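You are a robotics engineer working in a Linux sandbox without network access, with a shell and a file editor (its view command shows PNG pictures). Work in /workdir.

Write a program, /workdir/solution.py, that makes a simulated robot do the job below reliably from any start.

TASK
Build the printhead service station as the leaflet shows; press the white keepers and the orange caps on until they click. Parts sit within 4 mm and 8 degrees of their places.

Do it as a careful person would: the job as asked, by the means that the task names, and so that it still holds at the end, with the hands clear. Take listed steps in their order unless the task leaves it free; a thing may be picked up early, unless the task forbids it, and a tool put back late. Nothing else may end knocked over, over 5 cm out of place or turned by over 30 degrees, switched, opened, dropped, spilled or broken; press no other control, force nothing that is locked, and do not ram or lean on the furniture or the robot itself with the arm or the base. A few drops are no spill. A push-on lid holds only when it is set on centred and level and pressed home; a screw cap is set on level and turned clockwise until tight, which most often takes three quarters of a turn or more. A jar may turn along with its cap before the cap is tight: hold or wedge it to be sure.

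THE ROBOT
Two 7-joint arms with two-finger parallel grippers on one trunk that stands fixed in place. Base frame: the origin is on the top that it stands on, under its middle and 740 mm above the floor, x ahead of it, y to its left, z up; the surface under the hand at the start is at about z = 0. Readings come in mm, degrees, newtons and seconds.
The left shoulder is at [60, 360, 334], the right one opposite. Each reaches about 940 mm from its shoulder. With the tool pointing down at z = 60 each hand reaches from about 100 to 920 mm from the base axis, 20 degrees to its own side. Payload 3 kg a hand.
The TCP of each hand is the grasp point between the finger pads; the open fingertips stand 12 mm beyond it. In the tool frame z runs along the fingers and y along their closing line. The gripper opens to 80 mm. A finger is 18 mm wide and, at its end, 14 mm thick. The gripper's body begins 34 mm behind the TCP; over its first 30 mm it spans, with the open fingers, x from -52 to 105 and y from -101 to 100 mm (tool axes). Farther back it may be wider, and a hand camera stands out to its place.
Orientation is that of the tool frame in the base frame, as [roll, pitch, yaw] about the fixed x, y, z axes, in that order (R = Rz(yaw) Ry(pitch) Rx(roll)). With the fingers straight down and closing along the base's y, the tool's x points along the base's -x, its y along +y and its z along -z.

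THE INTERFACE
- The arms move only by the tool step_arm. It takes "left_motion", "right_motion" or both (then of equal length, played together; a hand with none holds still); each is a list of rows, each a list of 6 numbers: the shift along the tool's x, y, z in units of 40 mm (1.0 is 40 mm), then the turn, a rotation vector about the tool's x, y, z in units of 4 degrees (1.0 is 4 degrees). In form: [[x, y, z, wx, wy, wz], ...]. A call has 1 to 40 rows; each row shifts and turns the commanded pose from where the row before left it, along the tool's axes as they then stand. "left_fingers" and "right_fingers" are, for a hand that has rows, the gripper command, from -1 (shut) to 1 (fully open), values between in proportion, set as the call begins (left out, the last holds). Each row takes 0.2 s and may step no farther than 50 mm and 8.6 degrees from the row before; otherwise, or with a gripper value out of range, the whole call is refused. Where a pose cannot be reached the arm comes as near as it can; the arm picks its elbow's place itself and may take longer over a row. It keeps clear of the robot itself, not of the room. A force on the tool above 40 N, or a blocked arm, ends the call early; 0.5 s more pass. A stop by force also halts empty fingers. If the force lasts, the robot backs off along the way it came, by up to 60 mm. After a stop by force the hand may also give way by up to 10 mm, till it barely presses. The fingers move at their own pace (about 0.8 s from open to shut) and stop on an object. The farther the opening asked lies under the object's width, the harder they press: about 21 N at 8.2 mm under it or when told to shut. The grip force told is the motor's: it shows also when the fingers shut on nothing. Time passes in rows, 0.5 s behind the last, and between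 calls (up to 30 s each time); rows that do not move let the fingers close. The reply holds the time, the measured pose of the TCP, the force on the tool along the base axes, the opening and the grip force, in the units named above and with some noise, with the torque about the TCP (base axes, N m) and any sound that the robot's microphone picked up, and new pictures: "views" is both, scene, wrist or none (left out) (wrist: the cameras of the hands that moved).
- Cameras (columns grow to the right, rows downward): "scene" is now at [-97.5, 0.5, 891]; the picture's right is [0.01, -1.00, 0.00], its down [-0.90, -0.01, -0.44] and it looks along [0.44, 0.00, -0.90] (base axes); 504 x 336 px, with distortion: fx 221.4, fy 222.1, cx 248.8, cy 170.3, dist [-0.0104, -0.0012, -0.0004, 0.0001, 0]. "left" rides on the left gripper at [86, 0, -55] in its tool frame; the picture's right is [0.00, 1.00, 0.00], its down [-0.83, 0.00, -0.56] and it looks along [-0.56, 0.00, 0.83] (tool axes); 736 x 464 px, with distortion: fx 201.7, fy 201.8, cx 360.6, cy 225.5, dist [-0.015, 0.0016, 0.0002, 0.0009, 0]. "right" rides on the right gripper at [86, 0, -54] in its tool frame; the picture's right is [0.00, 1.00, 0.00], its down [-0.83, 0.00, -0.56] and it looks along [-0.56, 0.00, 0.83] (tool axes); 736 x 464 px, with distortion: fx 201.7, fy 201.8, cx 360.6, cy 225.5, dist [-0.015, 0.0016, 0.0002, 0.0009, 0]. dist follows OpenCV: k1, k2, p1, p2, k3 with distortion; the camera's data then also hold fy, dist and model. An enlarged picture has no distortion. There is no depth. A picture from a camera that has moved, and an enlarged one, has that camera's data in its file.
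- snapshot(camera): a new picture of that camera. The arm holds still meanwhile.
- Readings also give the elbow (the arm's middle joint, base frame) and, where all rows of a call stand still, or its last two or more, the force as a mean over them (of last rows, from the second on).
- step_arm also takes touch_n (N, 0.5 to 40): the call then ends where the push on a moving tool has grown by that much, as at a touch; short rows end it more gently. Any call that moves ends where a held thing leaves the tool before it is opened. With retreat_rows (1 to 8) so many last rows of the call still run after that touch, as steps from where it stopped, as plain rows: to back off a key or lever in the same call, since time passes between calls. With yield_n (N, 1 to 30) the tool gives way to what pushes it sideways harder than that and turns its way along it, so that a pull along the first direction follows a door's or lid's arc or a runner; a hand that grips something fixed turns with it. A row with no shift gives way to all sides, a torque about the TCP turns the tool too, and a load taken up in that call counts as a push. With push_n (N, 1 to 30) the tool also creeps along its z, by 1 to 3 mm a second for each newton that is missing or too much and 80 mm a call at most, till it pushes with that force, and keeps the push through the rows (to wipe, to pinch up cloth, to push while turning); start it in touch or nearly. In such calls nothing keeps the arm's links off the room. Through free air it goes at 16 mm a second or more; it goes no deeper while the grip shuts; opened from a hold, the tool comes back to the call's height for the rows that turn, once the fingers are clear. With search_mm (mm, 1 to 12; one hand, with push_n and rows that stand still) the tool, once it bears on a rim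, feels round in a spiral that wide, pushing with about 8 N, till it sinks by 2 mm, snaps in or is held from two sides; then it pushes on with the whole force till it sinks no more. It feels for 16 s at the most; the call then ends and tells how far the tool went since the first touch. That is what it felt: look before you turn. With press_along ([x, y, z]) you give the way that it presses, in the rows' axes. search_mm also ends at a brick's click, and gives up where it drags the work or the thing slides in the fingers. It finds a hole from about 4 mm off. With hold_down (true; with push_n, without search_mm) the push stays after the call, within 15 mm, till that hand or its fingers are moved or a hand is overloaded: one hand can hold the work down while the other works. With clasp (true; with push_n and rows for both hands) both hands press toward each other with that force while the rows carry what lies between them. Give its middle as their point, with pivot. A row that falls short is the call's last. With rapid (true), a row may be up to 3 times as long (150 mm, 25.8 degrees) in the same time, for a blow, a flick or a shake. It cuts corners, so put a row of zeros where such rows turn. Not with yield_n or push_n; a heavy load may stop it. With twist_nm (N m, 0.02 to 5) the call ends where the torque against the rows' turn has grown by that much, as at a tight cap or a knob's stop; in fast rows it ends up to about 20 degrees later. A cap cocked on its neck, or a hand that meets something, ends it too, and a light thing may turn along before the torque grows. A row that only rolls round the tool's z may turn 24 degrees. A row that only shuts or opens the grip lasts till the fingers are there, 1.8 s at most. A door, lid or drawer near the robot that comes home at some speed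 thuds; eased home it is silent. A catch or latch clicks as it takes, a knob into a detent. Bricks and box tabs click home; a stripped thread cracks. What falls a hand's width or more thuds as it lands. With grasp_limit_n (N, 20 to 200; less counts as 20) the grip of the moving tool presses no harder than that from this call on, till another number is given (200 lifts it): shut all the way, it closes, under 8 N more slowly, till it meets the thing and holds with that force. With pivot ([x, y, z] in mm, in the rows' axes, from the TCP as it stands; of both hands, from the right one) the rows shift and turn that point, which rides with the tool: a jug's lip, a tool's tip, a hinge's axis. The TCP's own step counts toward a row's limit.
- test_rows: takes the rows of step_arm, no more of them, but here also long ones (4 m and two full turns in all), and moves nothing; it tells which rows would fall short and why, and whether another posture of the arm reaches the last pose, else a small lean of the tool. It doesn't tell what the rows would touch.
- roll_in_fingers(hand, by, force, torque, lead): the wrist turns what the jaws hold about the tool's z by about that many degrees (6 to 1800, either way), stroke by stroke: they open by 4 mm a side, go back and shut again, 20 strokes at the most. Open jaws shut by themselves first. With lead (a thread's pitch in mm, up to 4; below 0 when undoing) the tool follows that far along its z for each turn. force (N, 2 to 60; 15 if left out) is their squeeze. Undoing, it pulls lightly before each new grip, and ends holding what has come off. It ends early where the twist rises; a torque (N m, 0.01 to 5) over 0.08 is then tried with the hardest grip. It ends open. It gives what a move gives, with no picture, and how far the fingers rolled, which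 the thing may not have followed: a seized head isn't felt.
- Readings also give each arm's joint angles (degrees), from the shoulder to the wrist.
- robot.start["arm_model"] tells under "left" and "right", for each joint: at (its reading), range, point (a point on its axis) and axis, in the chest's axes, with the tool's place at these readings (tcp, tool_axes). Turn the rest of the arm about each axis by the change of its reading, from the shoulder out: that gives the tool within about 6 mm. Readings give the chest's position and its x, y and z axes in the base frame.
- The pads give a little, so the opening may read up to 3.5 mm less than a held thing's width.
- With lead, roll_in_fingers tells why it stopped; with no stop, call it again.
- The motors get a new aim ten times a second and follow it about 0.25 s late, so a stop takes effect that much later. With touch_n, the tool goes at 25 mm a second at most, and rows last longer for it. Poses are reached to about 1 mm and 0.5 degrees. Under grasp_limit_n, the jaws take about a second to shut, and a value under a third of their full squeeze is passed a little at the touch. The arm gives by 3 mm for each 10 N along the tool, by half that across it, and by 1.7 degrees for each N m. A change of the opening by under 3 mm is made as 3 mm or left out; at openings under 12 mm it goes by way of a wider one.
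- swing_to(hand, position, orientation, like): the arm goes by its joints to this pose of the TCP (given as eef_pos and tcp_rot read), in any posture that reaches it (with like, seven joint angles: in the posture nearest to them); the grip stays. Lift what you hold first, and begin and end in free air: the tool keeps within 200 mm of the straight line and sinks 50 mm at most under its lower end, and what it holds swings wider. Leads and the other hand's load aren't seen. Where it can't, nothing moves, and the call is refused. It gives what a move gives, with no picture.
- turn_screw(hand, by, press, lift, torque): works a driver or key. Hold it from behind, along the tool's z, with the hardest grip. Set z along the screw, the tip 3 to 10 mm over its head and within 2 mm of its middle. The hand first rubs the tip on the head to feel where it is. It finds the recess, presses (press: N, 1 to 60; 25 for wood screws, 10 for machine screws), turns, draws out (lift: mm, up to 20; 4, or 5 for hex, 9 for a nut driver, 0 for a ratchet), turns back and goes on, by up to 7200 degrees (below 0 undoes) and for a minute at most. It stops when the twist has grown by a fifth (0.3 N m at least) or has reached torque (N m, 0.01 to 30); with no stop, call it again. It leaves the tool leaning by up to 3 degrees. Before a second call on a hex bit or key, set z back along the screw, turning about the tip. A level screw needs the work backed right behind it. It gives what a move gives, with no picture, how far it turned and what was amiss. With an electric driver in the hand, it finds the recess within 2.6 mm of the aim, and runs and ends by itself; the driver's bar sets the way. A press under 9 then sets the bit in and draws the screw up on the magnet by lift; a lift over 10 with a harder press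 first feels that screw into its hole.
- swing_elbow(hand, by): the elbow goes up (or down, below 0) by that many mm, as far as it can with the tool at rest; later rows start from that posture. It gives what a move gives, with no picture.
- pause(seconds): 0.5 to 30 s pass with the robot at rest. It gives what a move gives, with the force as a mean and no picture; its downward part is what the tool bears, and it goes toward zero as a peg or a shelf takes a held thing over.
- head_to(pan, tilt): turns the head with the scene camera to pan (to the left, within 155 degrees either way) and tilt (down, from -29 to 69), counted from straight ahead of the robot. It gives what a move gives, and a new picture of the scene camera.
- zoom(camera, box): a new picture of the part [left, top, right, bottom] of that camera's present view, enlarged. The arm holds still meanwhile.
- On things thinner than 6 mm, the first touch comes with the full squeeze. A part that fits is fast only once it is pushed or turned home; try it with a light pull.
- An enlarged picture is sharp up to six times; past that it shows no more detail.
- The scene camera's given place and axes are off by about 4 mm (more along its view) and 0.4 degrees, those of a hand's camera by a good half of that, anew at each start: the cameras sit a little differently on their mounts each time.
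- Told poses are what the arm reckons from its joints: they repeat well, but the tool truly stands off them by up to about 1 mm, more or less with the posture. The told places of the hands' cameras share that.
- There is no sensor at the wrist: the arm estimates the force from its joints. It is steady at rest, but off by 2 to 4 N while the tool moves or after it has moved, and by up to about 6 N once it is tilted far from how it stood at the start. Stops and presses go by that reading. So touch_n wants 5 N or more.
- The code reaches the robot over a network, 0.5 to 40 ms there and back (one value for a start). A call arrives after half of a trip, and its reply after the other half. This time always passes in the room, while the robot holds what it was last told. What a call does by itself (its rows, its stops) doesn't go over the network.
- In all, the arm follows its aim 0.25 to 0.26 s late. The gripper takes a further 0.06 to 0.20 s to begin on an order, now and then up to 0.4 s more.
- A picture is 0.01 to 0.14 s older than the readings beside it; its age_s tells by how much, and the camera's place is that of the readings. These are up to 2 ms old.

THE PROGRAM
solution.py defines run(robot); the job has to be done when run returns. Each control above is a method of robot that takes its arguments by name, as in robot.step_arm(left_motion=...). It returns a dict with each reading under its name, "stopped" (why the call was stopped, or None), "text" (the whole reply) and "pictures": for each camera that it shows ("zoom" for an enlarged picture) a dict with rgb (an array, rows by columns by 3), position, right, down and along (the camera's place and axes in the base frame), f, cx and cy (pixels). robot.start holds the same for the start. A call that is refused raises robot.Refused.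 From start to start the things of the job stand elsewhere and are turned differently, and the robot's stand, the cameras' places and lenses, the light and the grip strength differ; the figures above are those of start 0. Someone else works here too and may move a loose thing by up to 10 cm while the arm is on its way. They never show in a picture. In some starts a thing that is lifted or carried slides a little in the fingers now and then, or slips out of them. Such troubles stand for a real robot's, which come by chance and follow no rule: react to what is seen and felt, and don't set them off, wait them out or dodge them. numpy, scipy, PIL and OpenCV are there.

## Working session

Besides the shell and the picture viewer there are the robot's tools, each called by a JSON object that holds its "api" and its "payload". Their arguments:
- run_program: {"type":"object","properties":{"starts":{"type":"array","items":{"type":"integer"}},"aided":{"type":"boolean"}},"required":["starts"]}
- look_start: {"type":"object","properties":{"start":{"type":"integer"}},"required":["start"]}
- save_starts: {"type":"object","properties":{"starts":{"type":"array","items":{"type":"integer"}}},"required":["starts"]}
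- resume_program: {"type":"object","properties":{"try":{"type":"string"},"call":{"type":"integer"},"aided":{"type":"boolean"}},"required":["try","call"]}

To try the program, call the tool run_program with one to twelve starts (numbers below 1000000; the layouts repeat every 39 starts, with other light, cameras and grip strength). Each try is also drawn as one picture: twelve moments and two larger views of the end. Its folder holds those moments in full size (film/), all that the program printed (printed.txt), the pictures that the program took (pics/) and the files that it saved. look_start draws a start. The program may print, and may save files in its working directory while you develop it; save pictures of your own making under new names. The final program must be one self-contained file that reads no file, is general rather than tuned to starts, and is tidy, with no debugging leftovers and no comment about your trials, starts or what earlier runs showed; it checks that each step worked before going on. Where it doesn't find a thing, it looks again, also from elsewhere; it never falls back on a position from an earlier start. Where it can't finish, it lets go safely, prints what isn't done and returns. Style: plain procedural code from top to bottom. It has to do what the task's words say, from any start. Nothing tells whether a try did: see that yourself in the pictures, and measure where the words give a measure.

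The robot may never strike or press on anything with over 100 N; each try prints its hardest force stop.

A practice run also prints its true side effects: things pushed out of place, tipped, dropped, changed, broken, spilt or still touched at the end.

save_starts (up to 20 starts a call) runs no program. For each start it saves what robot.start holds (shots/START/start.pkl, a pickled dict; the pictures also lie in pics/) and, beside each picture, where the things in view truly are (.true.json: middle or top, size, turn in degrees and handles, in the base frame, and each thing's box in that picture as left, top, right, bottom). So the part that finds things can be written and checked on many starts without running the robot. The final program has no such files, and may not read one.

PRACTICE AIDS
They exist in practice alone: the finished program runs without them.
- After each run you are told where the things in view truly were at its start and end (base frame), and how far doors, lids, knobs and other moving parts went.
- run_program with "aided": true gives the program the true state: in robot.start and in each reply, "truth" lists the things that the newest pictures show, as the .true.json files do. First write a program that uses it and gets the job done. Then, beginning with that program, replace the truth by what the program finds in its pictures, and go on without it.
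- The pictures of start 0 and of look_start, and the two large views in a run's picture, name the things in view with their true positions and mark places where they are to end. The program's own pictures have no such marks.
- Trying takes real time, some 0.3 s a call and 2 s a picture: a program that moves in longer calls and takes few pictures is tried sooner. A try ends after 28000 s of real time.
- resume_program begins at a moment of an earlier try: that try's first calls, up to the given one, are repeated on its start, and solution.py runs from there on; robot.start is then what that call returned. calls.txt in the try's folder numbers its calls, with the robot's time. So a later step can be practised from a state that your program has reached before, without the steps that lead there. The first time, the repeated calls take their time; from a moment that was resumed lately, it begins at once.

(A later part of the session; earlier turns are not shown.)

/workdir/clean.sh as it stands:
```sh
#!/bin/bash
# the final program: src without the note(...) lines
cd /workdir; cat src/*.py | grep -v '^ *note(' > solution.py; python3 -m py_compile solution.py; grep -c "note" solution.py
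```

```bash
cd /workdir; cat src/g_job.py
```

```text
# ---------------------------------------------------------------- close looks

# Where the tool may be for a look at a part: (mm towards the camera's side, mm up, tilt, extra cost).
VANTAGES = [(40, 118, 0, 0), (60, 98, 20, 0), (-130, 90, 34, 40), (-100, 80, 50, 60), (70, 185, 0, 80)]


def view_of(world, hand, thing, margin):
    return sort_colours(world, look(world, hand, corners_of(thing), margin))


def find_again(world, thing, views):
    """Finds a loose part anew in the views; tells whether it is there."""
    kind, old, astray = thing["kind"], thing["pose"], thing["doubt"] == WIDE_LOOK
    taken = [middle_of(other) for other in world["things"] if other["seat"] is None and other is not thing and other["doubt"] < WIDE_LOOK]
    found = [seen for seen in recognise(world, views, kind, [] if astray else [old])
             if seen["score"] > 0.9 - 0.2 * (astray and is_perched(seen)) + 0.001 * np.linalg.norm(middle_of(seen) - middle_of(thing))
             and all(np.linalg.norm(middle_of(seen) - place) > 10 for place in taken)]
    if not found and not thing["doubt"]:  # a sheen on the bench can spoil the colours, but not the edges
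        pose, share = refined(world, views, kind, old)
        note("  by edges", step_between(old, pose), round(share, 2))
        found = [dict(kind=kind, pose=pose, score=share)] if share > 0.72 else []
    if found:
        pose = max(found, key=lambda seen: seen["score"] - 0.3 * is_perched(seen))["pose"]
        turn = heading_of(pose[:3, :2].T @ old[:3, 0])
        if not KINDS[kind]["round"] or abs(pose[2, 2]) < 0.9:
            turn = 180 * round(turn / 180)
        thing["pose"] = pose @ spin(z=turn)
    return bool(found)


def vantage_points(world, thing):
    """Postures from which a hand's camera sees the part, the handiest first; a lying part is seen from one of its ends."""
    middle, blocks, options = middle_of(thing), obstacles(world), []
    for hand, heading, (out, up, tilt, extra) in itertools.product(HANDS, range(0, 360, 30), VANTAGES):
        way = spin(z=heading)[:3, 0]
        tool = shift(*(middle + out * way + up * UP)) @ pointing_down(heading, tilt)
        cost, posture = best_stance(stances(world, hand, tool, 80, blocks), posture_of(world, hand))
        if posture is not None and block_gaps(tool @ hand_blocks(80), world["room"]).min() > 10:
            sideways = abs(way @ thing["pose"][:3, 2]) < 0.8 and abs(thing["pose"][2, 2]) < 0.5
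            hidden = point_gaps(np.linspace(middle, apply(tool, MOUNT[:3, 3]), 40), obstacles(world, thing)).min() < 3
            options.append((cost + extra + 8 * (not is_parked(world, other_hand(hand))) + 100 * sideways + 150 * hidden, hand, posture, way))
    return [option[1:] for option in sorted(options, key=lambda option: option[0])]


def go_round(world, thing):
    """Brings a hand to one vantage point after another, each on a new side of the part, and yields that hand."""
    ways = []
    for hand, posture, way in vantage_points(world, thing):
        if all(way @ other < 0.4 for other in ways) and park(world, other_hand(hand)) and swing(world, hand, posture):
            open_wide(world, hand)
            ways.append(way)
            yield hand


def inspect(world, thing):
    """Settles where a part is and which way round; a part that is not seen from three sides is struck off."""
    middle, views, found = middle_of(thing), [], False
    for hand in go_round(world, thing):
        views.append(view_of(world, hand, thing, thing["doubt"] + 18 * is_perched(thing)))
        wanted = 1 if thing["doubt"] == WIDE_LOOK else 3 if is_perched(thing) else 1 + KINDS[thing["kind"]]["round"]
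        found = len(views) >= wanted and find_again(world, thing, views)
        if len(views) == 3 or found and (thing["doubt"] == WIDE_LOOK or not is_perched(thing)):
            break
    else:
        found = find_again(world, thing, views) if views else thing["doubt"] == CLOSE_LOOK
    if found:
        thing["doubt"] = CLOSE_LOOK if thing["doubt"] == WIDE_LOOK else 0
        return
    if thing["doubt"] == CLOSE_LOOK:
        world["dismissed"].append(middle)
    world["things"] = [other for other in world["things"] if other is not thing]
    world["mishaps"].append(thing["kind"])


def refit_station(world, view):
    """Corrects the station's pose from a close view; tells whether it is where it was thought to be."""
    start, others = world["things"][0]["pose"], blockers(view, [thing for thing in world["things"] if thing["seat"] is None])
    pose, share = fit_shape(view, KINDS["station"]["shape"], start, [2.5, 2.5, 0.1, 0.03, 0.03, 1], others)
    note("station", step_between(start, pose), round(share, 2))
    if share > 0.5:
        place_station(world, settled("station", pose))
    return share > 0.5


def refit_grip(world, view, thing, hold):
    """Corrects how the part sits between the fingers, where it may have slid; tells whether it was seen there."""
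    inside = dict(view, eye=world["mount"][hold["hand"]])
    fits = [fit_shape(inside, KINDS[thing["kind"]]["shape"], hold["grip"], [slide, 0.15, slide, 0.3, twist, 0.3],
                      [(hand_shape(view["opening"]), shift())]) for slide, twist in ((1.5, 2.5), (4, 8))]
    note("grip", *[item for pose, share in fits for item in (step_between(hold["grip"], pose), round(share, 2))])
    pose, share = fits[int(fits[1][1] > fits[0][1] + 0.05)]
    if share > 0.3:
        hold["grip"] = pose
    thing["pose"] = view["tool"] @ hold["grip"]
    return share > 0.3


def sits_in_seat(world, hand, thing):
    view, kind = look(world, hand, corners_of(thing), 15), KINDS[thing["kind"]]
    spread = [1.5, 1.5, 0.7, 2, 2, 0.03 if kind["round"] else 2]
    pose, share = fit_shape(view, kind["shape"], thing["pose"], spread, blockers(view, station_of(world)))
    note("seated", step_between(thing["pose"], pose), round(share, 2))
    return share > 0.35 and near(pose, thing["pose"], 3.5, 7)


def found_at_seat(world, views, kind, seat):
    """The pose of a part that the views show in the seat or caught on the way in; None if there is none."""
    starts = [world["things"][0]["pose"] @ shift(z=up) @ seat for up in np.linspace(0, LEADS[kind], 3)]
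    pose, share = max((refined(world, views, kind, start) for start in starts), key=lambda fit: fit[1])
    coloured = np.concatenate([view["colours"][KINDS[kind]["colour"]][cover(view, kind, pose)[1] & view["seen"]] for view in views])
    right_way = sum(hollow_end(view, kind, pose) for view in views) >= 0
    note("SEAT?", kind, step_between(starts[0], pose), round(share, 2), round(coloured.mean(), 2), right_way)
    return pose if share > 0.6 and coloured.sum() > 0.3 * len(coloured) and right_way else None


def look_into_seat(world, kind, seat):
    """Looks from two sides whether a part that went astray has dropped into the seat; unless it is home, it stays loose."""
    chassis = world["things"][0]
    halfway = dict(kind=kind, pose=chassis["pose"] @ shift(z=LEADS[kind] / 2) @ seat)
    views = [view_of(world, hand, halfway, 25) for hand in itertools.islice(go_round(world, halfway), 2)]
    for view in views:
        refit_station(world, view)
    pose = found_at_seat(world, views, kind, seat) if views else None
    if pose is not None:
        home = kind not in CLICKING and near(pose, chassis["pose"] @ seat, 3, 6)
        astray = next((thing for thing in loose_of(world, kind) if thing["doubt"] == WIDE_LOOK), None)
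        world["things"] = [thing for thing in world["things"] if thing is not astray]
        world["things"].append(dict(kind=kind, pose=pose, seat=seat if home else None, failed=[], doubt=0))
        join_station(world)
        note("DROPPED IN", home)


# ---------------------------------------------------------------- taking, seating and putting down

# How far above its seat each part first meets its guide, and where a part is tried next (mm) if it does not go in.
LEADS = dict(pad=14.2, hood=28, spring=36.2, wiper=9.2, sled=16.2, keeper=10.2, cap=5)
OFFSETS = [(0, 0), (0, 0), (1.2, 0), (-0.6, 1), (-0.6, -1)]
CLICKING = ("keeper", "cap")
FOAM_GRIP, FULL_GRIP = 20, 200


def has_hold(world, hold):
    return 0.45 * hold["width"] < world["now"][hold["hand"] + "_width"] < hold["width"] + 2.5


def rise(world, hand, height, way=UP):
    """Draws the tool up to the height."""
    lack = height - world["aim"][hand][2, 3]
    if lack > 1:
        glide(world, hand, shift(*lack * way) @ world["aim"][hand], 15)


def fits_at(world, thing, hand, tool, opening):
    pieces = tool @ hand_blocks(opening)
    return block_gaps(pieces, obstacles(world, thing)).min() > -0.7 and lowest(pieces) > -0.5 and in_reach(world, hand, tool)


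def take(world, thing, hold):
    """Picks the part up; tells whether the hand holds it."""
    hand, way, planned = hold["hand"], hold["way"], thing["pose"]
    if not (park(world, other_hand(hand)) and swing(world, hand, hold["posture"])):
        thing["failed"].append((hand, hold["tool"]))
        return False
    set_fingers(world, hand, hold["width"] + APPROACH_PLAY)
    if not is_perched(thing) and not find_again(world, thing, [view_of(world, hand, thing, 15)]):
        thing["failed"].append((hand, hold["tool"]))
        thing["doubt"] = WIDE_LOOK
        return False
    tool = hold["tool"] = thing["pose"] @ inverse(planned) @ hold["tool"]
    if not same_rest(thing["kind"], planned, thing["pose"], 8):
        return False
    if not fits_at(world, thing, hand, tool, hold["width"] + APPROACH_PLAY):
        thing["failed"].append((hand, tool))
        return False
    if glide(world, hand, shift(*40 * way) @ tool) and (glide(world, hand, tool, 5, touch_n=7) or near(world["aim"][hand], tool, 2.5, 2)):
        set_fingers(world, hand, 0, grasp_limit_n=FOAM_GRIP if thing["kind"] == "pad" else FULL_GRIP)
        note("took", step_between(tool, tool_of(world, hand)), hold["width"], world["now"][hand + "_width"])
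        if has_hold(world, hold):
            world["held"], thing["hold"], hold["grip"] = thing, hold, gripped(thing, tool_of(world, hand))
            rise(world, hand, tool[2, 3] + HOVER, way)
            return True
        set_fingers(world, hand, hold["width"] + APPROACH_PLAY)
    rise(world, hand, tool[2, 3] + HOVER, way)
    thing["failed"].append((hand, tool))
    thing["doubt"] = WIDE_LOOK
    return False


def let_go(world, thing, hold, play, way=UP):
    hand = hold["hand"]
    thing["pose"], world["held"] = tool_of(world, hand) @ hold["grip"], None
    set_fingers(world, hand, hold["width"] + play)
    rise(world, hand, world["aim"][hand][2, 3] + HOVER, way)


def set_down(world, thing, hold, release):
    """Lowers the held part to its release and lets go, unless something stops it well above that."""
    hand, tool, way = hold["hand"], release["tool"], release["way"]
    if glide(world, hand, shift(*45 * way) @ tool) and glide(world, hand, shift(*6 * way) @ tool, 5, touch_n=6):
        glide(world, hand, tool, 1.5, touch_n=6)
    short = tool_of(world, hand)[2, 3] - tool[2, 3]
    if has_hold(world, hold) and short < 14:
        if short > 1.5:
            glide(world, hand, shift(z=-min(short, 4)) @ world["aim"][hand])
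        let_go(world, thing, hold, APPROACH_PLAY, way)
        thing.update(pose=settled(thing["kind"], thing["pose"]), failed=[])
    else:
        rise(world, hand, tool[2, 3] + HOVER, way)


def aim_at_seat(world, thing, hold, goal):
    """The tool pose that puts the held part in its seat, from one picture of both; None if either is amiss."""
    hand = hold["hand"]
    thing["pose"] = tool_of(world, hand) @ hold["grip"]
    view = look(world, hand, np.r_[corners_of(thing), corners_of(dict(thing, pose=world["things"][0]["pose"] @ goal))], 22)
    if not (has_hold(world, hold) and refit_grip(world, view, thing, hold)):
        return None
    if not refit_station(world, view):
        world["stale"] = True
        return None
    tool = world["things"][0]["pose"] @ goal @ inverse(hold["grip"])
    return tool if fits_at(world, thing, hand, tool, hold["width"] + RELEASE_PLAY) else None


def press(world, hand, forces, heard):
    """Presses straight down, ever harder, until there have been more clicks than were heard before."""
    for force in forces:
        if world["clicks"] == heard:
            glide(world, hand, shift(z=-4 - 0.4 * force) @ world["aim"][hand], 1, touch_n=force)


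def press_with_fingertips(world, hand, thing, heard):
    tool = tool_of(world, hand)
    top = apply(thing["pose"], [0, 0, KINDS[thing["kind"]]["size"][2]])
    tool[:3, 3] = top - 12 * tool[:3, 2]
    set_fingers(world, hand, 0)
    if glide(world, hand, shift(z=12) @ tool):
        glide(world, hand, shift(z=-4) @ tool, 2, touch_n=7)
        press(world, hand, (16, 26, 36), heard)
    rise(world, hand, tool[2, 3] + HOVER)


def feel_round(world, hand, radius):
    """Presses down lightly while the tool goes once round a small level circle."""
    aim, angles = world["aim"][hand], np.radians(np.arange(0, 361, 45))
    circle = np.pad(radius * np.c_[np.cos(angles), np.sin(angles)], ((1, 2), (0, 1)))
    rows = np.pad(np.diff(circle, axis=0) @ aim[:3, :3] / 40, ((0, 0), (0, 3)))
    call(world, "step_arm", **{hand + "_motion": rows.tolist()}, push_n=8, press_along=(-aim[2, :3]).tolist())
    tool = tool_of(world, hand)
    world["aim"][hand] = tool if world["now"]["stopped"] else shift(z=tool[2, 3] - aim[2, 3]) @ aim


def insert(world, thing, hold, goal):
    """Lowers the held part into its seat, feeling for the way where it catches; tells whether it went in."""
    hand, above, heard = hold["hand"], LEADS[thing["kind"]] + 7, world["clicks"]
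    tool = aim_at_seat(world, thing, hold, goal)
    for x, y in OFFSETS:
        if tool is None or not glide(world, hand, shift(z=above) @ tool, 15):
            return False
        tool = aim_at_seat(world, thing, hold, goal)
        if tool is None or not glide(world, hand, shift(x, y, above) @ tool):
            return False
        glide(world, hand, shift(x, y, -5) @ tool, 2.5, touch_n=7)
        for radius in (0.8, 1.5, 2.2, None):
            short = tool_of(world, hand)[2, 3] - tool[2, 3]
            note("down", step_between(tool, tool_of(world, hand)))
            if world["clicks"] > heard or short < 3 and has_hold(world, hold):
                return True
            if radius and has_hold(world, hold):
                feel_round(world, hand, radius)
        rise(world, hand, tool[2, 3] + above)
    return False


def seat_part(world, thing, seat, hold, goal):
    """Puts the held part in its seat, presses it home if it is one that clicks, and checks it."""
    hand, clicks, heard = hold["hand"], thing["kind"] in CLICKING, world["clicks"]
    if not insert(world, thing, hold, goal):
        return
    if clicks:
        press(world, hand, (16, 24), heard)
    let_go(world, thing, hold, RELEASE_PLAY)
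    thing["pose"] = world["things"][0]["pose"] @ seat
    sits = sits_in_seat(world, hand, thing)
    if clicks and sits and world["clicks"] == heard:
        press_with_fingertips(world, hand, thing, heard)
    if world["clicks"] > heard if clicks else sits:
        thing["seat"] = seat
        join_station(world)
    else:
        thing["doubt"] = WIDE_LOOK
        world["mishaps"].append(thing["kind"])


def carries(world, hold):
    return world["held"] is not None and has_hold(world, hold)


def leave_here(world, thing, hold):
    """Lowers the held part onto whatever is under it and lets go."""
    aim = world["aim"][hold["hand"]]
    glide(world, hold["hand"], shift(z=10 - aim[2, 3]) @ aim, 3, touch_n=6)
    let_go(world, thing, hold, APPROACH_PLAY)
    thing["doubt"] = WIDE_LOOK


def put_back(world, thing, hold):
    """Puts the held part down where it came from, or else on a free spot, or else on whatever is under it."""
    hand = hold["hand"]
    note("PUT BACK")
    rise(world, hand, 100)
    for turns_left in (None, 0, 1, 0, 1, 2)[int(is_perched(dict(thing, pose=hold["tool"] @ hold["grip"]))):]:
        if carries(world, hold):
            world["stances"] = {}
            release = hold if turns_left is None else plan_set_down(world, thing, None, hold, posture_of(world, hand), turns_left)
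            if release and swing(world, hand, release["posture"]):
                set_down(world, thing, hold, release)
    if carries(world, hold):
        leave_here(world, thing, hold)
    thing["failed"].append((hand, hold["tool"]))
    world["mishaps"].append(thing["kind"])
    world["dead ends"] += 1


def deliver(world, thing, seat, hold, release):
    """Takes the held part to its release; if that goes wrong, it is put back, or counts as fallen."""
    hand = hold["hand"]
    for _ in range(3):
        if release and carries(world, hold) and swing(world, hand, release["posture"]):
            if release["turns left"] < 0:
                seat_part(world, thing, seat, hold, release["goal"])
            else:
                set_down(world, thing, hold, release)
            break
        if release and carries(world, hold):
            world["stances"] = {}
            release = plan_release(world, thing, seat, hold, posture_of(world, hand), release["turns left"])
    if carries(world, hold):
        put_back(world, thing, hold)
    if world["held"]:
        note("FELL")
        thing.update(pose=resting(thing["kind"], spin(), *tool_of(world, hand)[:2, 3]), doubt=WIDE_LOOK, failed=[])
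        world["held"] = None
        world["mishaps"].append(thing["kind"])
        rise(world, hand, 120)


# ---------------------------------------------------------------- the job


def slide_part(world, thing, seat):
    """Slides the part under the fingertips to where it can be taken; tells whether there was a way to try."""
    plan = None if is_perched(thing) else plan_slide(world, thing, seat)
    note("SLIDE", thing["kind"], plan and (plan["hand"], plan["way"], plan["tool"][:3, 0]))
    if not plan:
        return False
    hand, tool, back = plan["hand"], plan["tool"], along_fingers(plan["tool"])
    thing["failed"].append((hand, tool))
    if park(world, other_hand(hand)) and swing(world, hand, plan["posture"]) and fits_at(world, thing, hand, tool, 0):
        set_fingers(world, hand, 0)
        if glide(world, hand, shift(*12 * back) @ tool, 15):
            glide(world, hand, shift(z=-4) @ tool, 2, touch_n=6)
            glide(world, hand, shift(*plan["way"]) @ world["aim"][hand], 2.5, push_n=6, press_along=(-tool[2, :3]).tolist())
            thing.update(pose=shift(*plan["way"]) @ thing["pose"], failed=[], doubt=WIDE_LOOK)
        rise(world, hand, tool[2, 3] + HOVER, back)
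    return True


def drag_chassis(world):
    """Slides the empty chassis a little by one of its walls, and has the bench surveyed again."""
    plan = plan_drag(world)
    note("DRAG", plan and {k: plan[k] for k in ("cost", "hand", "width")}, plan and step_between(world["things"][0]["pose"], plan["end"] @ plan["grip"]))
    if not plan:
        world["dragged"] = True
        return
    hand, world["stale"] = plan["hand"], True
    if park(world, other_hand(hand)) and swing(world, hand, plan["posture"]):
        set_fingers(world, hand, plan["width"] + APPROACH_PLAY)
        found = refit_station(world, look(world, hand, plan["end"][:3, 3] - 15 * UP, 60))
        tool = world["things"][0]["pose"] @ inverse(plan["grip"])
        if found and glide(world, hand, shift(z=40) @ tool) and glide(world, hand, tool, 5, touch_n=7):
            set_fingers(world, hand, 0, grasp_limit_n=FULL_GRIP)
            world["dragged"] = has_hold(world, plan)
            if world["dragged"]:
                glide(world, hand, plan["end"], 2, touch_n=12)
                place_station(world, settled("station", tool_of(world, hand) @ plan["grip"]))
            set_fingers(world, hand, plan["width"] + APPROACH_PLAY)
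        rise(world, hand, tool[2, 3] + HOVER)


def move_part(world, thing, seat):
    """Moves the part one step nearer to its seat (or just aside, without a seat); tells whether there was a way to try."""
    plan = plan_transfer(world, thing, seat)
    note("PLAN", thing["kind"], plan and (plan[0]["hand"], plan[1]["turns left"], round(float(plan[0]["width"]))))
    if plan and take(world, thing, plan[0]):
        deliver(world, thing, seat, *plan)
    return bool(plan)


def work_on(world, kind, seat):
    """Does whatever comes next for one step of the leaflet."""
    if world["stale"] or not loose_of(world, kind):
        note("SURVEY")
        world["stale"] = False
        survey(world)
        if len(station_of(world)) == 1 and not world["dragged"] and not seats_in_reach(world, world["things"][0]["pose"], 90):
            return drag_chassis(world)
    parts = sorted(loose_of(world, kind), key=lambda thing: (not is_perched(thing), thing["doubt"] < WIDE_LOOK, not is_upright(thing), thing["doubt"]))
    for thing in parts:
        if thing["doubt"]:
            note("INSPECT", kind, thing["doubt"])
            return inspect(world, thing)
        if len(thing["failed"]) in (3, 6) and slide_part(world, thing, seat) or move_part(world, thing, seat):
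            return
    for thing in parts:
        if slide_part(world, thing, seat):
            return
        if thing["failed"]:
            thing["failed"] = []
            return
        others = [other for other in world["things"] if other["seat"] is None and other is not thing]
        for other in sorted(others, key=lambda other: np.linalg.norm(middle_of(other) - middle_of(thing)))[:2]:
            if np.linalg.norm(middle_of(other) - middle_of(thing)) < 120 and move_part(world, other, None):
                return
    world["stale"], world["unreached"] = True, {hand: [] for hand in HANDS}
    world["dead ends"] += 1


def get_ready(world):
    """Parks both arms and calibrates their cameras."""
    for hand, arm in world["arms"].items():
        parked = tool_in(arm, world["other posture"][other_hand(hand)])
        glide(world, hand, parked, 35, **{hand + "_fingers": 1.0})
    for hand in HANDS:
        for x, y in ((310, 430), (310, 250), (250, 100)):
            tool = shift(x, y * side_of(hand), 120) @ pointing_down(180, 25)
            if park(world, other_hand(hand)) and swing_to_pose(world, hand, tool) and calibrate_camera(world, hand):
                break


def follow_leaflet(world):
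    """Takes the steps in their order, and stops at one that cannot be done."""
    for kind, seat in steps_left(world):
        world["dead ends"], mishaps = 0, 0
        for attempt in itertools.count():
            if attempt == 60 or world["dead ends"] >= 8:
                return
            if world["mishaps"].count(kind) > mishaps:
                mishaps = world["mishaps"].count(kind)
                look_into_seat(world, kind, seat)
            else:
                work_on(world, kind, seat)
            if any(thing["seat"] is seat for thing in world["things"]):
                break


def run(robot):
    world = make_world(robot)
    try:
        get_ready(world)
        follow_leaflet(world)
    except robot.Refused as refusal:
        print("The robot refused a call:", refusal)
    if world["held"]:
        leave_here(world, world["held"], world["held"]["hold"])
    for hand in HANDS:
        park(world, hand)
    if steps_left(world):
        print("Not done: these parts are not in place:", ", ".join(kind for kind, _ in steps_left(world)))
```

```bash
cd /workdir; ./clean.sh; cp solution.py tmp/clean_v2.py; python3 -m pyflakes solution.py 2>&1 | head; python3 - <<'E'
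import ast,re,builtins
s=open('solution.py').read(); t=ast.parse(s)
defs=[n.name for n in t.body if isinstance(n,ast.FunctionDef)]
for n in t.body:
    if isinstance(n,ast.Assign):
        defs+=[x.id for tg in n.targets for x in ast.walk(tg) if isinstance(x,ast.Name)]
used={}
for n in ast.walk(t):
    if isinstance(n,ast.Name) and isinstance(n.ctx,ast.Load): used[n.id]=1
print('unused',[d for d in defs if d not in used])
stored={n.id for n in ast.walk(t) if isinstance(n,ast.Name) and isinstance(n.ctx,ast.Store)}|{a.arg for n in ast.walk(t) if isinstance(n,ast.arguments) for a in n.args+n.kwonlyargs+[x for x in (n.vararg,n.kwarg) if x]}|{n.name for n in ast.walk(t) if isinstance(n,(ast.FunctionDef,ast.ExceptHandler))}|{(a.asname or a.name).split('.')[0] for n in ast.walk(t) if isinstance(n,(ast.Import,ast.ImportFrom)) for a in n.names}
print('undefined',[u for u in used if u not in stored and not hasattr(builtins,u)])
for f in t.body:
    if isinstance(f,ast.FunctionDef):
        st={n.id for n in ast.walk(f) if isinstance(n,ast.Name) and isinstance(n.ctx,ast.Store)}|{a.arg for a in f.args.args}
        ld={n.id for n in ast.walk(f) if isinstance(n,ast.Name) and isinstance(n.ctx,ast.Load)}
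        if st-ld-{'_'}: print(f.name,st-ld)
print(len(s.splitlines()),max(map(len,s.splitlines())), re.findall(r'open\(|print\(|truth|pickle',s))
E
sed -n 1,420p solution.py
```

```text
0
python3.13: No module named pyflakes
unused []
undefined []
1889 169 ['print(', 'print(']
"""Builds the printhead service station with the two arms, guided by the hand cameras."""

import itertools

import cv2
import numpy as np
from scipy.sparse.csgraph import dijkstra
from scipy.spatial import ConvexHull
from scipy.spatial.transform import Rotation
from scipy.stats import theilslopes

HANDS = ("left", "right")
RANDOM = np.random.default_rng(0)
UP = np.array([0.0, 0.0, 1.0])


# ---------------------------------------------------------------- poses (4 x 4, mm and degrees)


def shift(x=0.0, y=0.0, z=0.0):
    pose = np.eye(4)
    pose[:3, 3] = x, y, z
    return pose


def spin(x=0.0, y=0.0, z=0.0):
    pose = np.eye(4)
    pose[:3, :3] = cv2.Rodrigues(np.radians([x, y, z]))[0]
    return pose


def frame(axes, position):
    pose = shift(*position)
    pose[:3, :3] = Rotation.from_matrix(np.transpose(axes)).as_matrix()
    return pose


def pointing_down(heading, tilt=0.0):
    """A tool orientation: the camera's side faces the heading, and a positive tilt lifts that side."""
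    return spin(z=heading) @ spin(x=180) @ spin(y=tilt)


def inverse(pose):
    return np.linalg.inv(pose)


def apply(pose, points):
    points = np.asarray(points, float)
    moved = points @ np.swapaxes(pose[..., :3, :3], -1, -2)
    return moved + (pose[..., :3, 3] if points.ndim == 1 else pose[..., None, :3, 3])


def nudged(pose, step):
    """The pose shifted by step[:3] and turned about its own origin by step[3:], in the outer axes."""
    result = spin(*step[3:]) @ pose
    result[:3, 3] = pose[:3, 3] + step[:3]
    return result


def step_between(first, second):
    turn = Rotation.from_matrix(second[:3, :3] @ first[:3, :3].T).as_rotvec(degrees=True)
    return np.r_[second[:3, 3] - first[:3, 3], turn]


def near(first, second, mm, degrees):
    step = step_between(first, second)
    return np.linalg.norm(step[:3]) < mm and np.linalg.norm(step[3:]) < degrees


def heading_of(vector):
    return np.degrees(np.arctan2(vector[1], vector[0]))


def unit(vectors):
    return vectors / np.maximum(np.linalg.norm(vectors, axis=-1, keepdims=True), 1e-9)


def turn_onto(vector, target):
    """The least turn that carries a vector onto a unit vector less than a right angle away."""
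    axis = np.cross(unit(vector), target)
    return np.degrees(np.arcsin(np.linalg.norm(axis))) * unit(axis)


# ---------------------------------------------------------------- blocks, for keeping clear of things

CUBE = np.array(list(itertools.product((-1, 1), repeat=3)), float)


def block(x0, x1, y0, y1, z0, z1):
    """A block, as the matrix that maps CUBE onto it."""
    return shift((x0 + x1) / 2, (y0 + y1) / 2, (z0 + z1) / 2) @ np.diag([(x1 - x0) / 2, (y1 - y0) / 2, (z1 - z0) / 2, 1])


def drum(x, y, radius, height, sides=8):
    half = radius * np.tan(np.pi / sides)
    return [shift(x, y) @ spin(z=turn) @ block(-radius, radius, -half, half, 0, height) for turn in np.arange(0, 180, 360 / sides)]


def point_gaps(points, blocks):
    """The distance from each point to the nearest block."""
    half = np.linalg.norm(blocks[:, :3, :3], axis=1)
    local = apply(inverse(blocks), points.reshape(-1, 3))
    outside = np.maximum(np.abs(local) - 1, 0) * half[:, None]
    return np.sqrt((outside ** 2).sum(axis=2).min(axis=0)).reshape(points.shape[:-1])


def block_gaps(first, second):
    """For each of the first blocks, the least gap to the second ones along a separating axis."""
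    one, other = np.broadcast_arrays(first[:, None, :3].swapaxes(-1, -2), second[None, :, :3].swapaxes(-1, -2))
    crossed = np.cross(one[:, :, :3, None], other[:, :, None, :3]).reshape(len(first), len(second), 9, 3) + 1e-6
    axes = unit(np.concatenate([one[:, :, :3], other[:, :, :3], crossed], axis=2)).swapaxes(-1, -2)
    apart = np.abs((one[:, :, 3:] - other[:, :, 3:]) @ axes)[:, :, 0]
    return (apart - np.abs(one[:, :, :3] @ axes).sum(axis=2) - np.abs(other[:, :, :3] @ axes).sum(axis=2)).max(axis=2).min(axis=1)


def lowest(blocks):
    return apply(blocks, CUBE)[..., 2].min()


# ---------------------------------------------------------------- shapes of convex solids, for seeing things


def layers(*rectangles, at=(0, 0)):
    """Corners of a solid through level rectangles, each given as (length, width, height)."""
    return [(at[0] + i * length / 2, at[1] + j * width / 2, z)
            for length, width, z in rectangles for i in (-1, 1) for j in (-1, 1)]


def discs(*circles, at=(0, 0)):
    """Corners of a round solid through level circles, each given as (radius, height)."""
    return [(at[0] + r * np.cos(a), at[1] + r * np.sin(a), z)
            for r, z in circles for a in np.radians(np.arange(0, 360, 15))]


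def walls(length, width, thick, low, high, chamfer, at=(0, 0)):
    """Four mitred walls round an opening, chamfered at the mouth."""
    profile = [(0, low), (thick, low), (thick, high), (chamfer, high), (0, high - chamfer)]
    corners = [(-1, -1), (1, -1), (1, 1), (-1, 1), (-1, -1)]
    return [[(at[0] + i * (length / 2 + out), at[1] + j * (width / 2 + out), z) for i, j in ends for out, z in profile]
            for ends in zip(corners, corners[1:])]


def ring(inner, outer, low, high, at=(0, 0)):
    angles = np.radians(np.arange(0, 361, 20))
    return [[(at[0] + r * np.cos(a), at[1] + r * np.sin(a), z) for a in ends for r in (inner, outer) for z in (low, high)]
            for ends in zip(angles, angles[1:])]


def make_shape(solids):
    points, planes, starts, edges, normals = [], [], [], [], []
    for corners in solids:
        hull = ConvexHull(np.array(corners, float))
        faces, face_of = np.unique(hull.equations.round(4) + 0.0, axis=0, return_inverse=True)
        for triangle, others in enumerate(hull.neighbors):
            for k, other in enumerate(others):
                if triangle < other and face_of[triangle] != face_of[other]:
                    edges.append(np.delete(hull.simplices[triangle], k) + len(points))
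                    normals.append(hull.equations[[triangle, other], :3])
        starts.append(len(planes))
        planes.extend(faces)
        points.extend(corners)
    return dict(solids=[np.array(s, float) for s in solids], points=np.array(points, float), planes=np.array(planes),
                starts=np.array(starts), edges=np.array(edges), normals=np.array(normals))


def cast(shape, pose, origin, rays):
    """How far each ray runs before it meets the shape (inf if it misses), and the face's normal there."""
    planes, starts = shape["planes"].astype(np.float32), shape["starts"]
    slope = (rays @ pose[:3, :3]).astype(np.float32) @ planes[:, :3].T
    slope[slope == 0] = 1e-9
    run = -(planes[:, :3] @ apply(inverse(pose), origin) + planes[:, 3]).astype(np.float32) / slope
    entering = np.where(slope < 0, run, -np.inf)
    enter = np.maximum.reduceat(entering, starts, axis=1)
    leave = np.minimum.reduceat(np.where(slope > 0, run, np.inf), starts, axis=1)
    depth = np.where((enter < leave) & (enter > 0), enter, np.inf).min(axis=1)
    return depth, planes[np.argmax(entering == depth[:, None], axis=1), :3]


# ---------------------------------------------------------------- the parts, each with its origin under its middle

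FLOOR = 5.8
WELL, POSTS, WIPER_POCKETS = (-86, 0), ((0, 0), (96, 0)), ((-36, -16), (-36, 16))
CAP_POCKETS = (-28.5, -9.5, 9.5, 28.5)
POST_TIPS = np.array([block(x - 3, x + 3, -3, 3, 39, 42) for x, _ in POSTS])
RIMS = [block(-19.9, 116, -39.9, -37.2, 5.6, 14.5), block(-19.9, 116, 37.2, 39.9, 5.6, 14.5),
        block(113.2, 116, -37.2, 37.2, 5.6, 14.5)]


def make_kind(colour, size, solids, hold=0.0, blocks=None, is_round=False):
    """hold is the height at which the finger pads take the upright part."""
    whole = block(-size[0] / 2, size[0] / 2, -size[1] / 2, size[1] / 2, 0, size[2])
    return dict(colour=colour, size=np.array(size, float), shape=make_shape(solids), hold=hold,
                blocks=np.array(blocks or [whole]), round=is_round)


KINDS = {
    "chassis": make_kind(
        "black", (232, 80, 42),
        [layers((200, 50, 0), (200, 50, 2.8)), layers((231.7, 79.8, 2.8), (231.7, 79.8, 5.6)),
         *apply(np.array(RIMS), CUBE), *walls(36.8, 52.8, 3, 5.6, 20, 1.5, WELL),
         *(wall for at in WIPER_POCKETS for wall in walls(12.6, 24.6, 3, 5.6, 15, 1.2, at)),
         *(discs((3, 5.6), (3, 40.5), (1.8, 42), at=at) for at in POSTS)],
        blocks=[block(-116, 116, -40, 40, 0, 6), *RIMS, block(-107.4, -64.6, -29.4, 29.4, 0, 20),
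                block(-45.3, -26.7, -31.3, 31.3, 0, 15), *(block(x - 3, x + 3, -3, 3, 0, 42) for x, _ in POSTS)]),
    "pad": make_kind("pale", (36, 52, 28), [layers((34.3, 50.3, 0), (36, 52, 0.85), (36, 52, 27), (34, 50, 28))], 22.5),
    "hood": make_kind(
        "grey", (49, 65, 34),
        [*walls(43.6, 59.6, 2.6, 0, 34, 0.01), *(layers((43.6, 3, 30), (43.6, 3, 34), at=(0, y)) for y in range(-20, 21, 10))], 23),
    "spring": make_kind("grey", (12, 12, 20), [discs((5.4, 0), (6, 0.8), (6, 19.2), (5.4, 20))], 16, is_round=True),
    "wiper": make_kind(
        "green", (12, 24, 31),
        [layers((10.5, 22.5, 0), (12, 24, 0.75), (12, 24, 21)), layers((3.2, 22, 21), (1.4, 22, 31))], 20.5,
        blocks=[block(-6, 6, -12, 12, 0, 21), block(-1.6, 1.6, -11, 11, 21, 31)]),
    "sled": make_kind(
        "blue", (115, 36, 11),
        [layers((78, 36, 0), (78, 36, 6)), *(wall for x in CAP_POCKETS for wall in walls(13.6, 28.6, 3, 6, 11, 1.2, (x, 0))),
         *ring(3.35, 9.5, 0, 5.5, (-48, 0)), *ring(3.35, 9.5, 0, 5.5, (48, 0))], 7,
        blocks=[block(-39, 39, -18, 18, 0, 11), block(-57.5, 57.5, -9.5, 9.5, 0, 5.5)]),
    "keeper": make_kind("pale", (14, 14, 14), [discs((7, 0), (7, 13), (6, 14))], 12, is_round=True),
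    "cap": make_kind(
        "orange", (13, 28, 18), [layers((11.4, 26.4, 0), (13, 28, 0.8), (13, 28, 15)), *walls(8.2, 23.2, 2.4, 15, 18, 1)], 13),
}

# The leaflet's steps: each part with its seat in the chassis's frame.
STEPS = [("pad", shift(*WELL, FLOOR)), ("hood", shift(*WELL, FLOOR)),
         *(("spring", shift(*at, FLOOR)) for at in POSTS), *(("wiper", shift(*at, FLOOR)) for at in WIPER_POCKETS),
         ("sled", shift(48, 0, FLOOR + 20)), *(("keeper", shift(*at, FLOOR + 26)) for at in POSTS),
         *(("cap", shift(48 + x, 0, FLOOR + 26)) for x in CAP_POCKETS)]

# How a part can rest, give or take half a turn about the upright.
RESTS = [spin(x=180), spin(), spin(y=90), spin(y=-90), spin(x=90), spin(x=-90)]
ALIKE_BOTH_WAYS_UP = ("pad", "spring")


def resting(kind, turn, x=0.0, y=0.0, level=0.0):
    """The pose of a part that is turned so, with its middle over (x, y) and its lowest point on the level."""
    middle = apply(turn, [0, 0, KINDS[kind]["size"][2] / 2])
    return shift(x - middle[0], y - middle[1], level - apply(turn, KINDS[kind]["shape"]["points"])[:, 2].min()) @ turn


def middle_of(thing):
    return apply(thing["pose"], [0, 0, KINDS[thing["kind"]]["size"][2] / 2])


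def blocks_of(thing):
    return thing["pose"] @ KINDS[thing["kind"]]["blocks"]


def corners_of(thing):
    return apply(blocks_of(thing), CUBE).reshape(-1, 3)


# ---------------------------------------------------------------- the robot's own build

MOUNT = shift(85.55, 0, -54.2) @ spin(z=90) @ spin(x=-34.23)
PALM = [block(-24, 24, -101, 101, -45, -34), block(-32, 32, -103, 103, -105, -42), block(-52, -28, -40, 40, -90, -38),
        block(30, 88, -35, 35, -105, -47), block(88, 98, -35, 35, -105, -51), block(98, 106, -35, 35, -105, -60)]
FINGER = [block(-9, 9, 0, 14.5, -7, 12), shift(0, 15.5, -5.9) @ spin(x=31) @ block(-10.5, 10.5, -8, 0, -22, 0),
          block(-11.5, 11.5, 8, 27.5, -35, -22)]
FEET = (60, -360), (60, 360)
STAND = [*drum(0, 0, 48, 88), block(-140, 72, -27, 27, 88, 110), shift(0, 0, 108) @ spin(y=-8) @ block(-22, 18, -16, 16, 0, 800),
         *(piece for x, y in FEET for piece in
           (*drum(x, y, 72, 140), block(-95, 76, y - 94, y + 94, 0, 22), block(-95, 60, y - 72, y + 72, 0, 105)))]
# Where the arms must not go: close to their feet, and round the back of the mast.
KEEP_OUT = [*(piece for foot in FEET for piece in (*drum(*foot, 94.5, 35, 16), *shift(z=35) @ drum(*foot, 99, 120, 16))),
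            shift(0, 0, 108) @ spin(y=-8) @ block(-600, 0, -10, 10, 0, 800)]

# Sharp edges of one finger, as pairs of ends (x, y out from the pad's face, z in the tool frame).
FINGER_LINES = np.array([
    [(8.93, 9.36, -5.87), (8.83, 9.41, 7.76)], [(7.14, 9.76, 11.01), (7.1, -0.49, 10.79)],
    [(-8.69, 8.06, -5.68), (-8.8, 0.1, -5.41)], [(-8.8, 0.1, -5.41), (-8.66, -0.04, 0.66)],
    [(8.74, 7.97, -6.01), (-7.51, 7.97, -6.04)], [(8.77, 14.41, -5.89), (8.79, 14.29, 7.6)],
    [(8.82, 15.93, -6.18), (10.14, 23.25, -19.19)], [(-8.83, 8.22, -6.64), (-10.06, 15.01, -18.12)],
    [(7.2, 14.46, 11.0), (7.38, 10.5, 10.89)]])


def hand_blocks(opening):
    return np.array([spin(z=side) @ shift(y=opening / 2) @ piece for side in (0, 180) for piece in FINGER] + PALM)


# ---------------------------------------------------------------- the arms' kinematics


def read_arm(reading, hand):
    """The arm's joint axes in the base frame and balls that cover its links, in the posture that the model is told for."""
    model, chest = reading["arm_model"][hand], frame(reading["chest axes"], reading["chest position"])
    point, axis = apply(chest, model["point"]), unit(np.array(model["axis"]) @ chest[:3, :3].T)
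    tool = chest @ frame(model["tool_axes"], model["tcp"])
    shoulder, elbow, wrist = point[1], point[3], point[4]
    forearm = axis[4] * np.sign(axis[4] @ (elbow - wrist))
    bulge = -np.sign(shoulder[1]) * 85 * axis[5]
    balls = [*((0, shoulder - [0, 0, drop], 57) for drop in (60, 120, 180)),
             *((0, shoulder + aside * axis[1], 56) for aside in (-73, 0, 73)),
             *((2, shoulder + part * (point[2] - shoulder), 57) for part in (0.3, 0.55, 0.8)),
             *((2, elbow + aside * axis[3], 57) for aside in (-55, 55)),
             *((4, wrist + up * forearm, 56) for up in (200, 260, 320)),
             *((4, wrist + up * forearm + bulge, radius) for up, radius in ((0, 47), (65, 42), (130, 38))),
             (5, wrist, 53), *((5, apply(tool, [0, 0, z]), 47) for z in (-240, -195)),
             (6, apply(tool, [0, 0, -145]), 48), *((6, apply(tool, [x, 0, -125]), 30) for x in (-55, 55)),
             *((6, apply(tool, [0, y, -68]), 36) for y in (-72, -36, 0, 36, 72)),
             (6, apply(tool, [75, 0, -75]), 34), (6, apply(tool, [-32, 0, -60]), 28),
             *((6, apply(tool, [0, y, -8]), 22) for y in (-45, 0, 45))]
    link, centre, radius = (np.array(column) for column in zip(*balls))
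    limits = np.array(model["range"])
    limits[5, 0] = 3  # the wrist is never bent backwards
    return dict(at=np.array(model["at"]), range=limits, point=point, axis=axis, tool=tool,
                link=link, centre=np.c_[centre, np.ones(len(link))], radius=radius, in_hand=np.arange(len(link)) >= len(link) - 10)


def joint_motion(arm, joint, radians):
    cross = np.cross(np.eye(3), arm["axis"][joint])
    angle = np.asarray(radians)[..., None, None]
    motion = np.zeros(angle.shape[:-2] + (4, 4)) + np.eye(4)
    motion[..., :3, :3] += np.sin(angle) * cross + (1 - np.cos(angle)) * cross @ cross
    motion[..., :3, 3] = arm["point"][joint] - motion[..., :3, :3] @ arm["point"][joint]
    return motion


def link_motions(arm, postures):
    """How each of the seven links has moved from the model's posture."""
    turns = np.radians(postures - arm["at"])
    motions = itertools.accumulate((joint_motion(arm, k, turns[..., k]) for k in range(7)), np.matmul)
    return np.stack(list(motions), axis=-3)


def tool_in(arm, postures):
    return link_motions(arm, postures)[..., 6, :, :] @ arm["tool"]


def angle_about(axis, first, second):
    return np.arctan2(np.cross(first, second) @ axis, (first * second).sum(-1) - (first @ axis) * (second @ axis))


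def two_turns(outer, inner, first, second, branch):
    """The turns about two square axes, the inner one first, that carry one vector onto the other."""
    with np.errstate(invalid="ignore"):
        aside = branch * np.sqrt((first ** 2).sum(-1) - (second @ outer) ** 2 - (first @ inner) ** 2)
    between = np.outer(second @ outer, outer) + np.outer(first @ inner, inner) + np.outer(aside, np.cross(outer, inner))
    return angle_about(outer, between, second), angle_about(inner, first, between)


def postures_for(arm, tool):
    """Joint angles within range that give this tool pose, for the last joint in steps of three degrees."""
    point, axis = arm["point"], arm["axis"]
    last = np.radians(np.arange(*arm["range"][6], 3.0) - arm["at"][6])
    q7, wrist_branch, shoulder_branch = (grid.ravel() for grid in np.meshgrid(last, (-1, 1), (-1, 1)))
    sixth = tool @ inverse(arm["tool"]) @ joint_motion(arm, 6, -q7)
    shoulder = apply(inverse(sixth), point[1]) - point[4]
    upper, fore = (v - (v @ axis[3]) * axis[3] for v in (point[1] - point[3], point[4] - point[3]))
    with np.errstate(invalid="ignore"):
        inside = np.arccos((upper @ upper + fore @ fore - (shoulder ** 2).sum(-1)) / (2 * np.linalg.norm(upper) * np.linalg.norm(fore)))
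    q4 = angle_about(axis[3], fore, upper) - inside
    q5, q6 = two_turns(axis[4], axis[5], shoulder, apply(joint_motion(arm, 3, -q4), point[1]) - point[4], wrist_branch)
    third = (sixth @ joint_motion(arm, 5, -q6) @ joint_motion(arm, 4, -q5) @ joint_motion(arm, 3, -q4))[:, :3, :3]
    q1, q2 = two_turns(axis[0], axis[1], np.tile(axis[2], (len(q7), 1)), third @ axis[2], shoulder_branch)
    rest = (joint_motion(arm, 1, -q2) @ joint_motion(arm, 0, -q1))[:, :3, :3] @ third
    q3 = angle_about(axis[2], axis[3], rest @ axis[3])
    middle = arm["range"].mean(axis=1)
    postures = (np.degrees(np.stack([q1, q2, q3, q4, q5, q6, q7], axis=1)) + arm["at"] - middle + 180) % 360 - 180 + middle
    return postures[joint_room(arm, postures) > 0]


def joint_room(arm, postures):
    return np.minimum(postures - arm["range"][:, 0], arm["range"][:, 1] - postures).min(axis=-1)


def ball_centres(arm, postures):
    return np.einsum("...bij,bj->...bi", link_motions(arm, postures)[..., arm["link"], :3, :], arm["centre"])


def posture_of(world, hand):
    return np.array(world["now"][hand + "_joint angles"])


def tool_of(world, hand):
    pose = shift(*world["now"][hand + "_eef_pos"])
    pose[:3, :3] = Rotation.from_euler("xyz", world["now"][hand + "_tcp_rot"], degrees=True).as_matrix()
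    return pose


def other_hand(hand):
    return HANDS[hand == "left"]


def side_of(hand):
    return 1 if hand == "left" else -1


# ---------------------------------------------------------------- keeping clear


def surroundings(world, without=None):
    things = [blocks_of(thing) for thing in world["things"] if thing is not without and thing is not world["held"]]
    return np.concatenate([world["room"], *things])


def obstacles(world, without=None):
    return np.concatenate([STAND, KEEP_OUT, surroundings(world, without)])


def clearance(world, hand, postures, blocks, with_hand=True):
    """The least gap in each posture between the arm and the bench, the blocks, its own foot and the other arm."""
    arm, other = world["arms"][hand], world["arms"][other_hand(hand)]
    centres, radius = ball_centres(arm, postures), arm["radius"]
    loose = (arm["link"] > 0) & (with_hand | ~arm["in_hand"])
    room = np.minimum(point_gaps(centres[:, loose], blocks), centres[:, loose, 2]) - radius[loose]
    front, foot = arm["link"] > 3, arm["link"] == 0
    own = np.linalg.norm(centres[:, front, None] - centres[:, None, foot], axis=3) - radius[front, None] - radius[foot] - 16
    beside = ball_centres(other, world["other posture"][hand])
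    mutual = np.linalg.norm(centres[:, :, None] - beside, axis=3) - radius[:, None] - other["radius"] - 15
    return np.minimum(room.min(axis=1), np.minimum(own.min(axis=(1, 2)), mutual.min(axis=(1, 2))))


def strain(world, hand, postures, blocks):
    """How awkward each posture is: little room to things and to the joints' ends, a twisted arm."""
    gap, room = clearance(world, hand, postures, blocks, with_hand=False), joint_room(world["arms"][hand], postures)
    cost = 150 / np.maximum(gap + 5, 1) + 80 / (room + 2) + np.abs(postures) @ [0.02, 0.01, 0.04, 0, 0.03, 0, 0]
    return np.where((gap > 2) & (room > 1.5), cost, np.inf)
```

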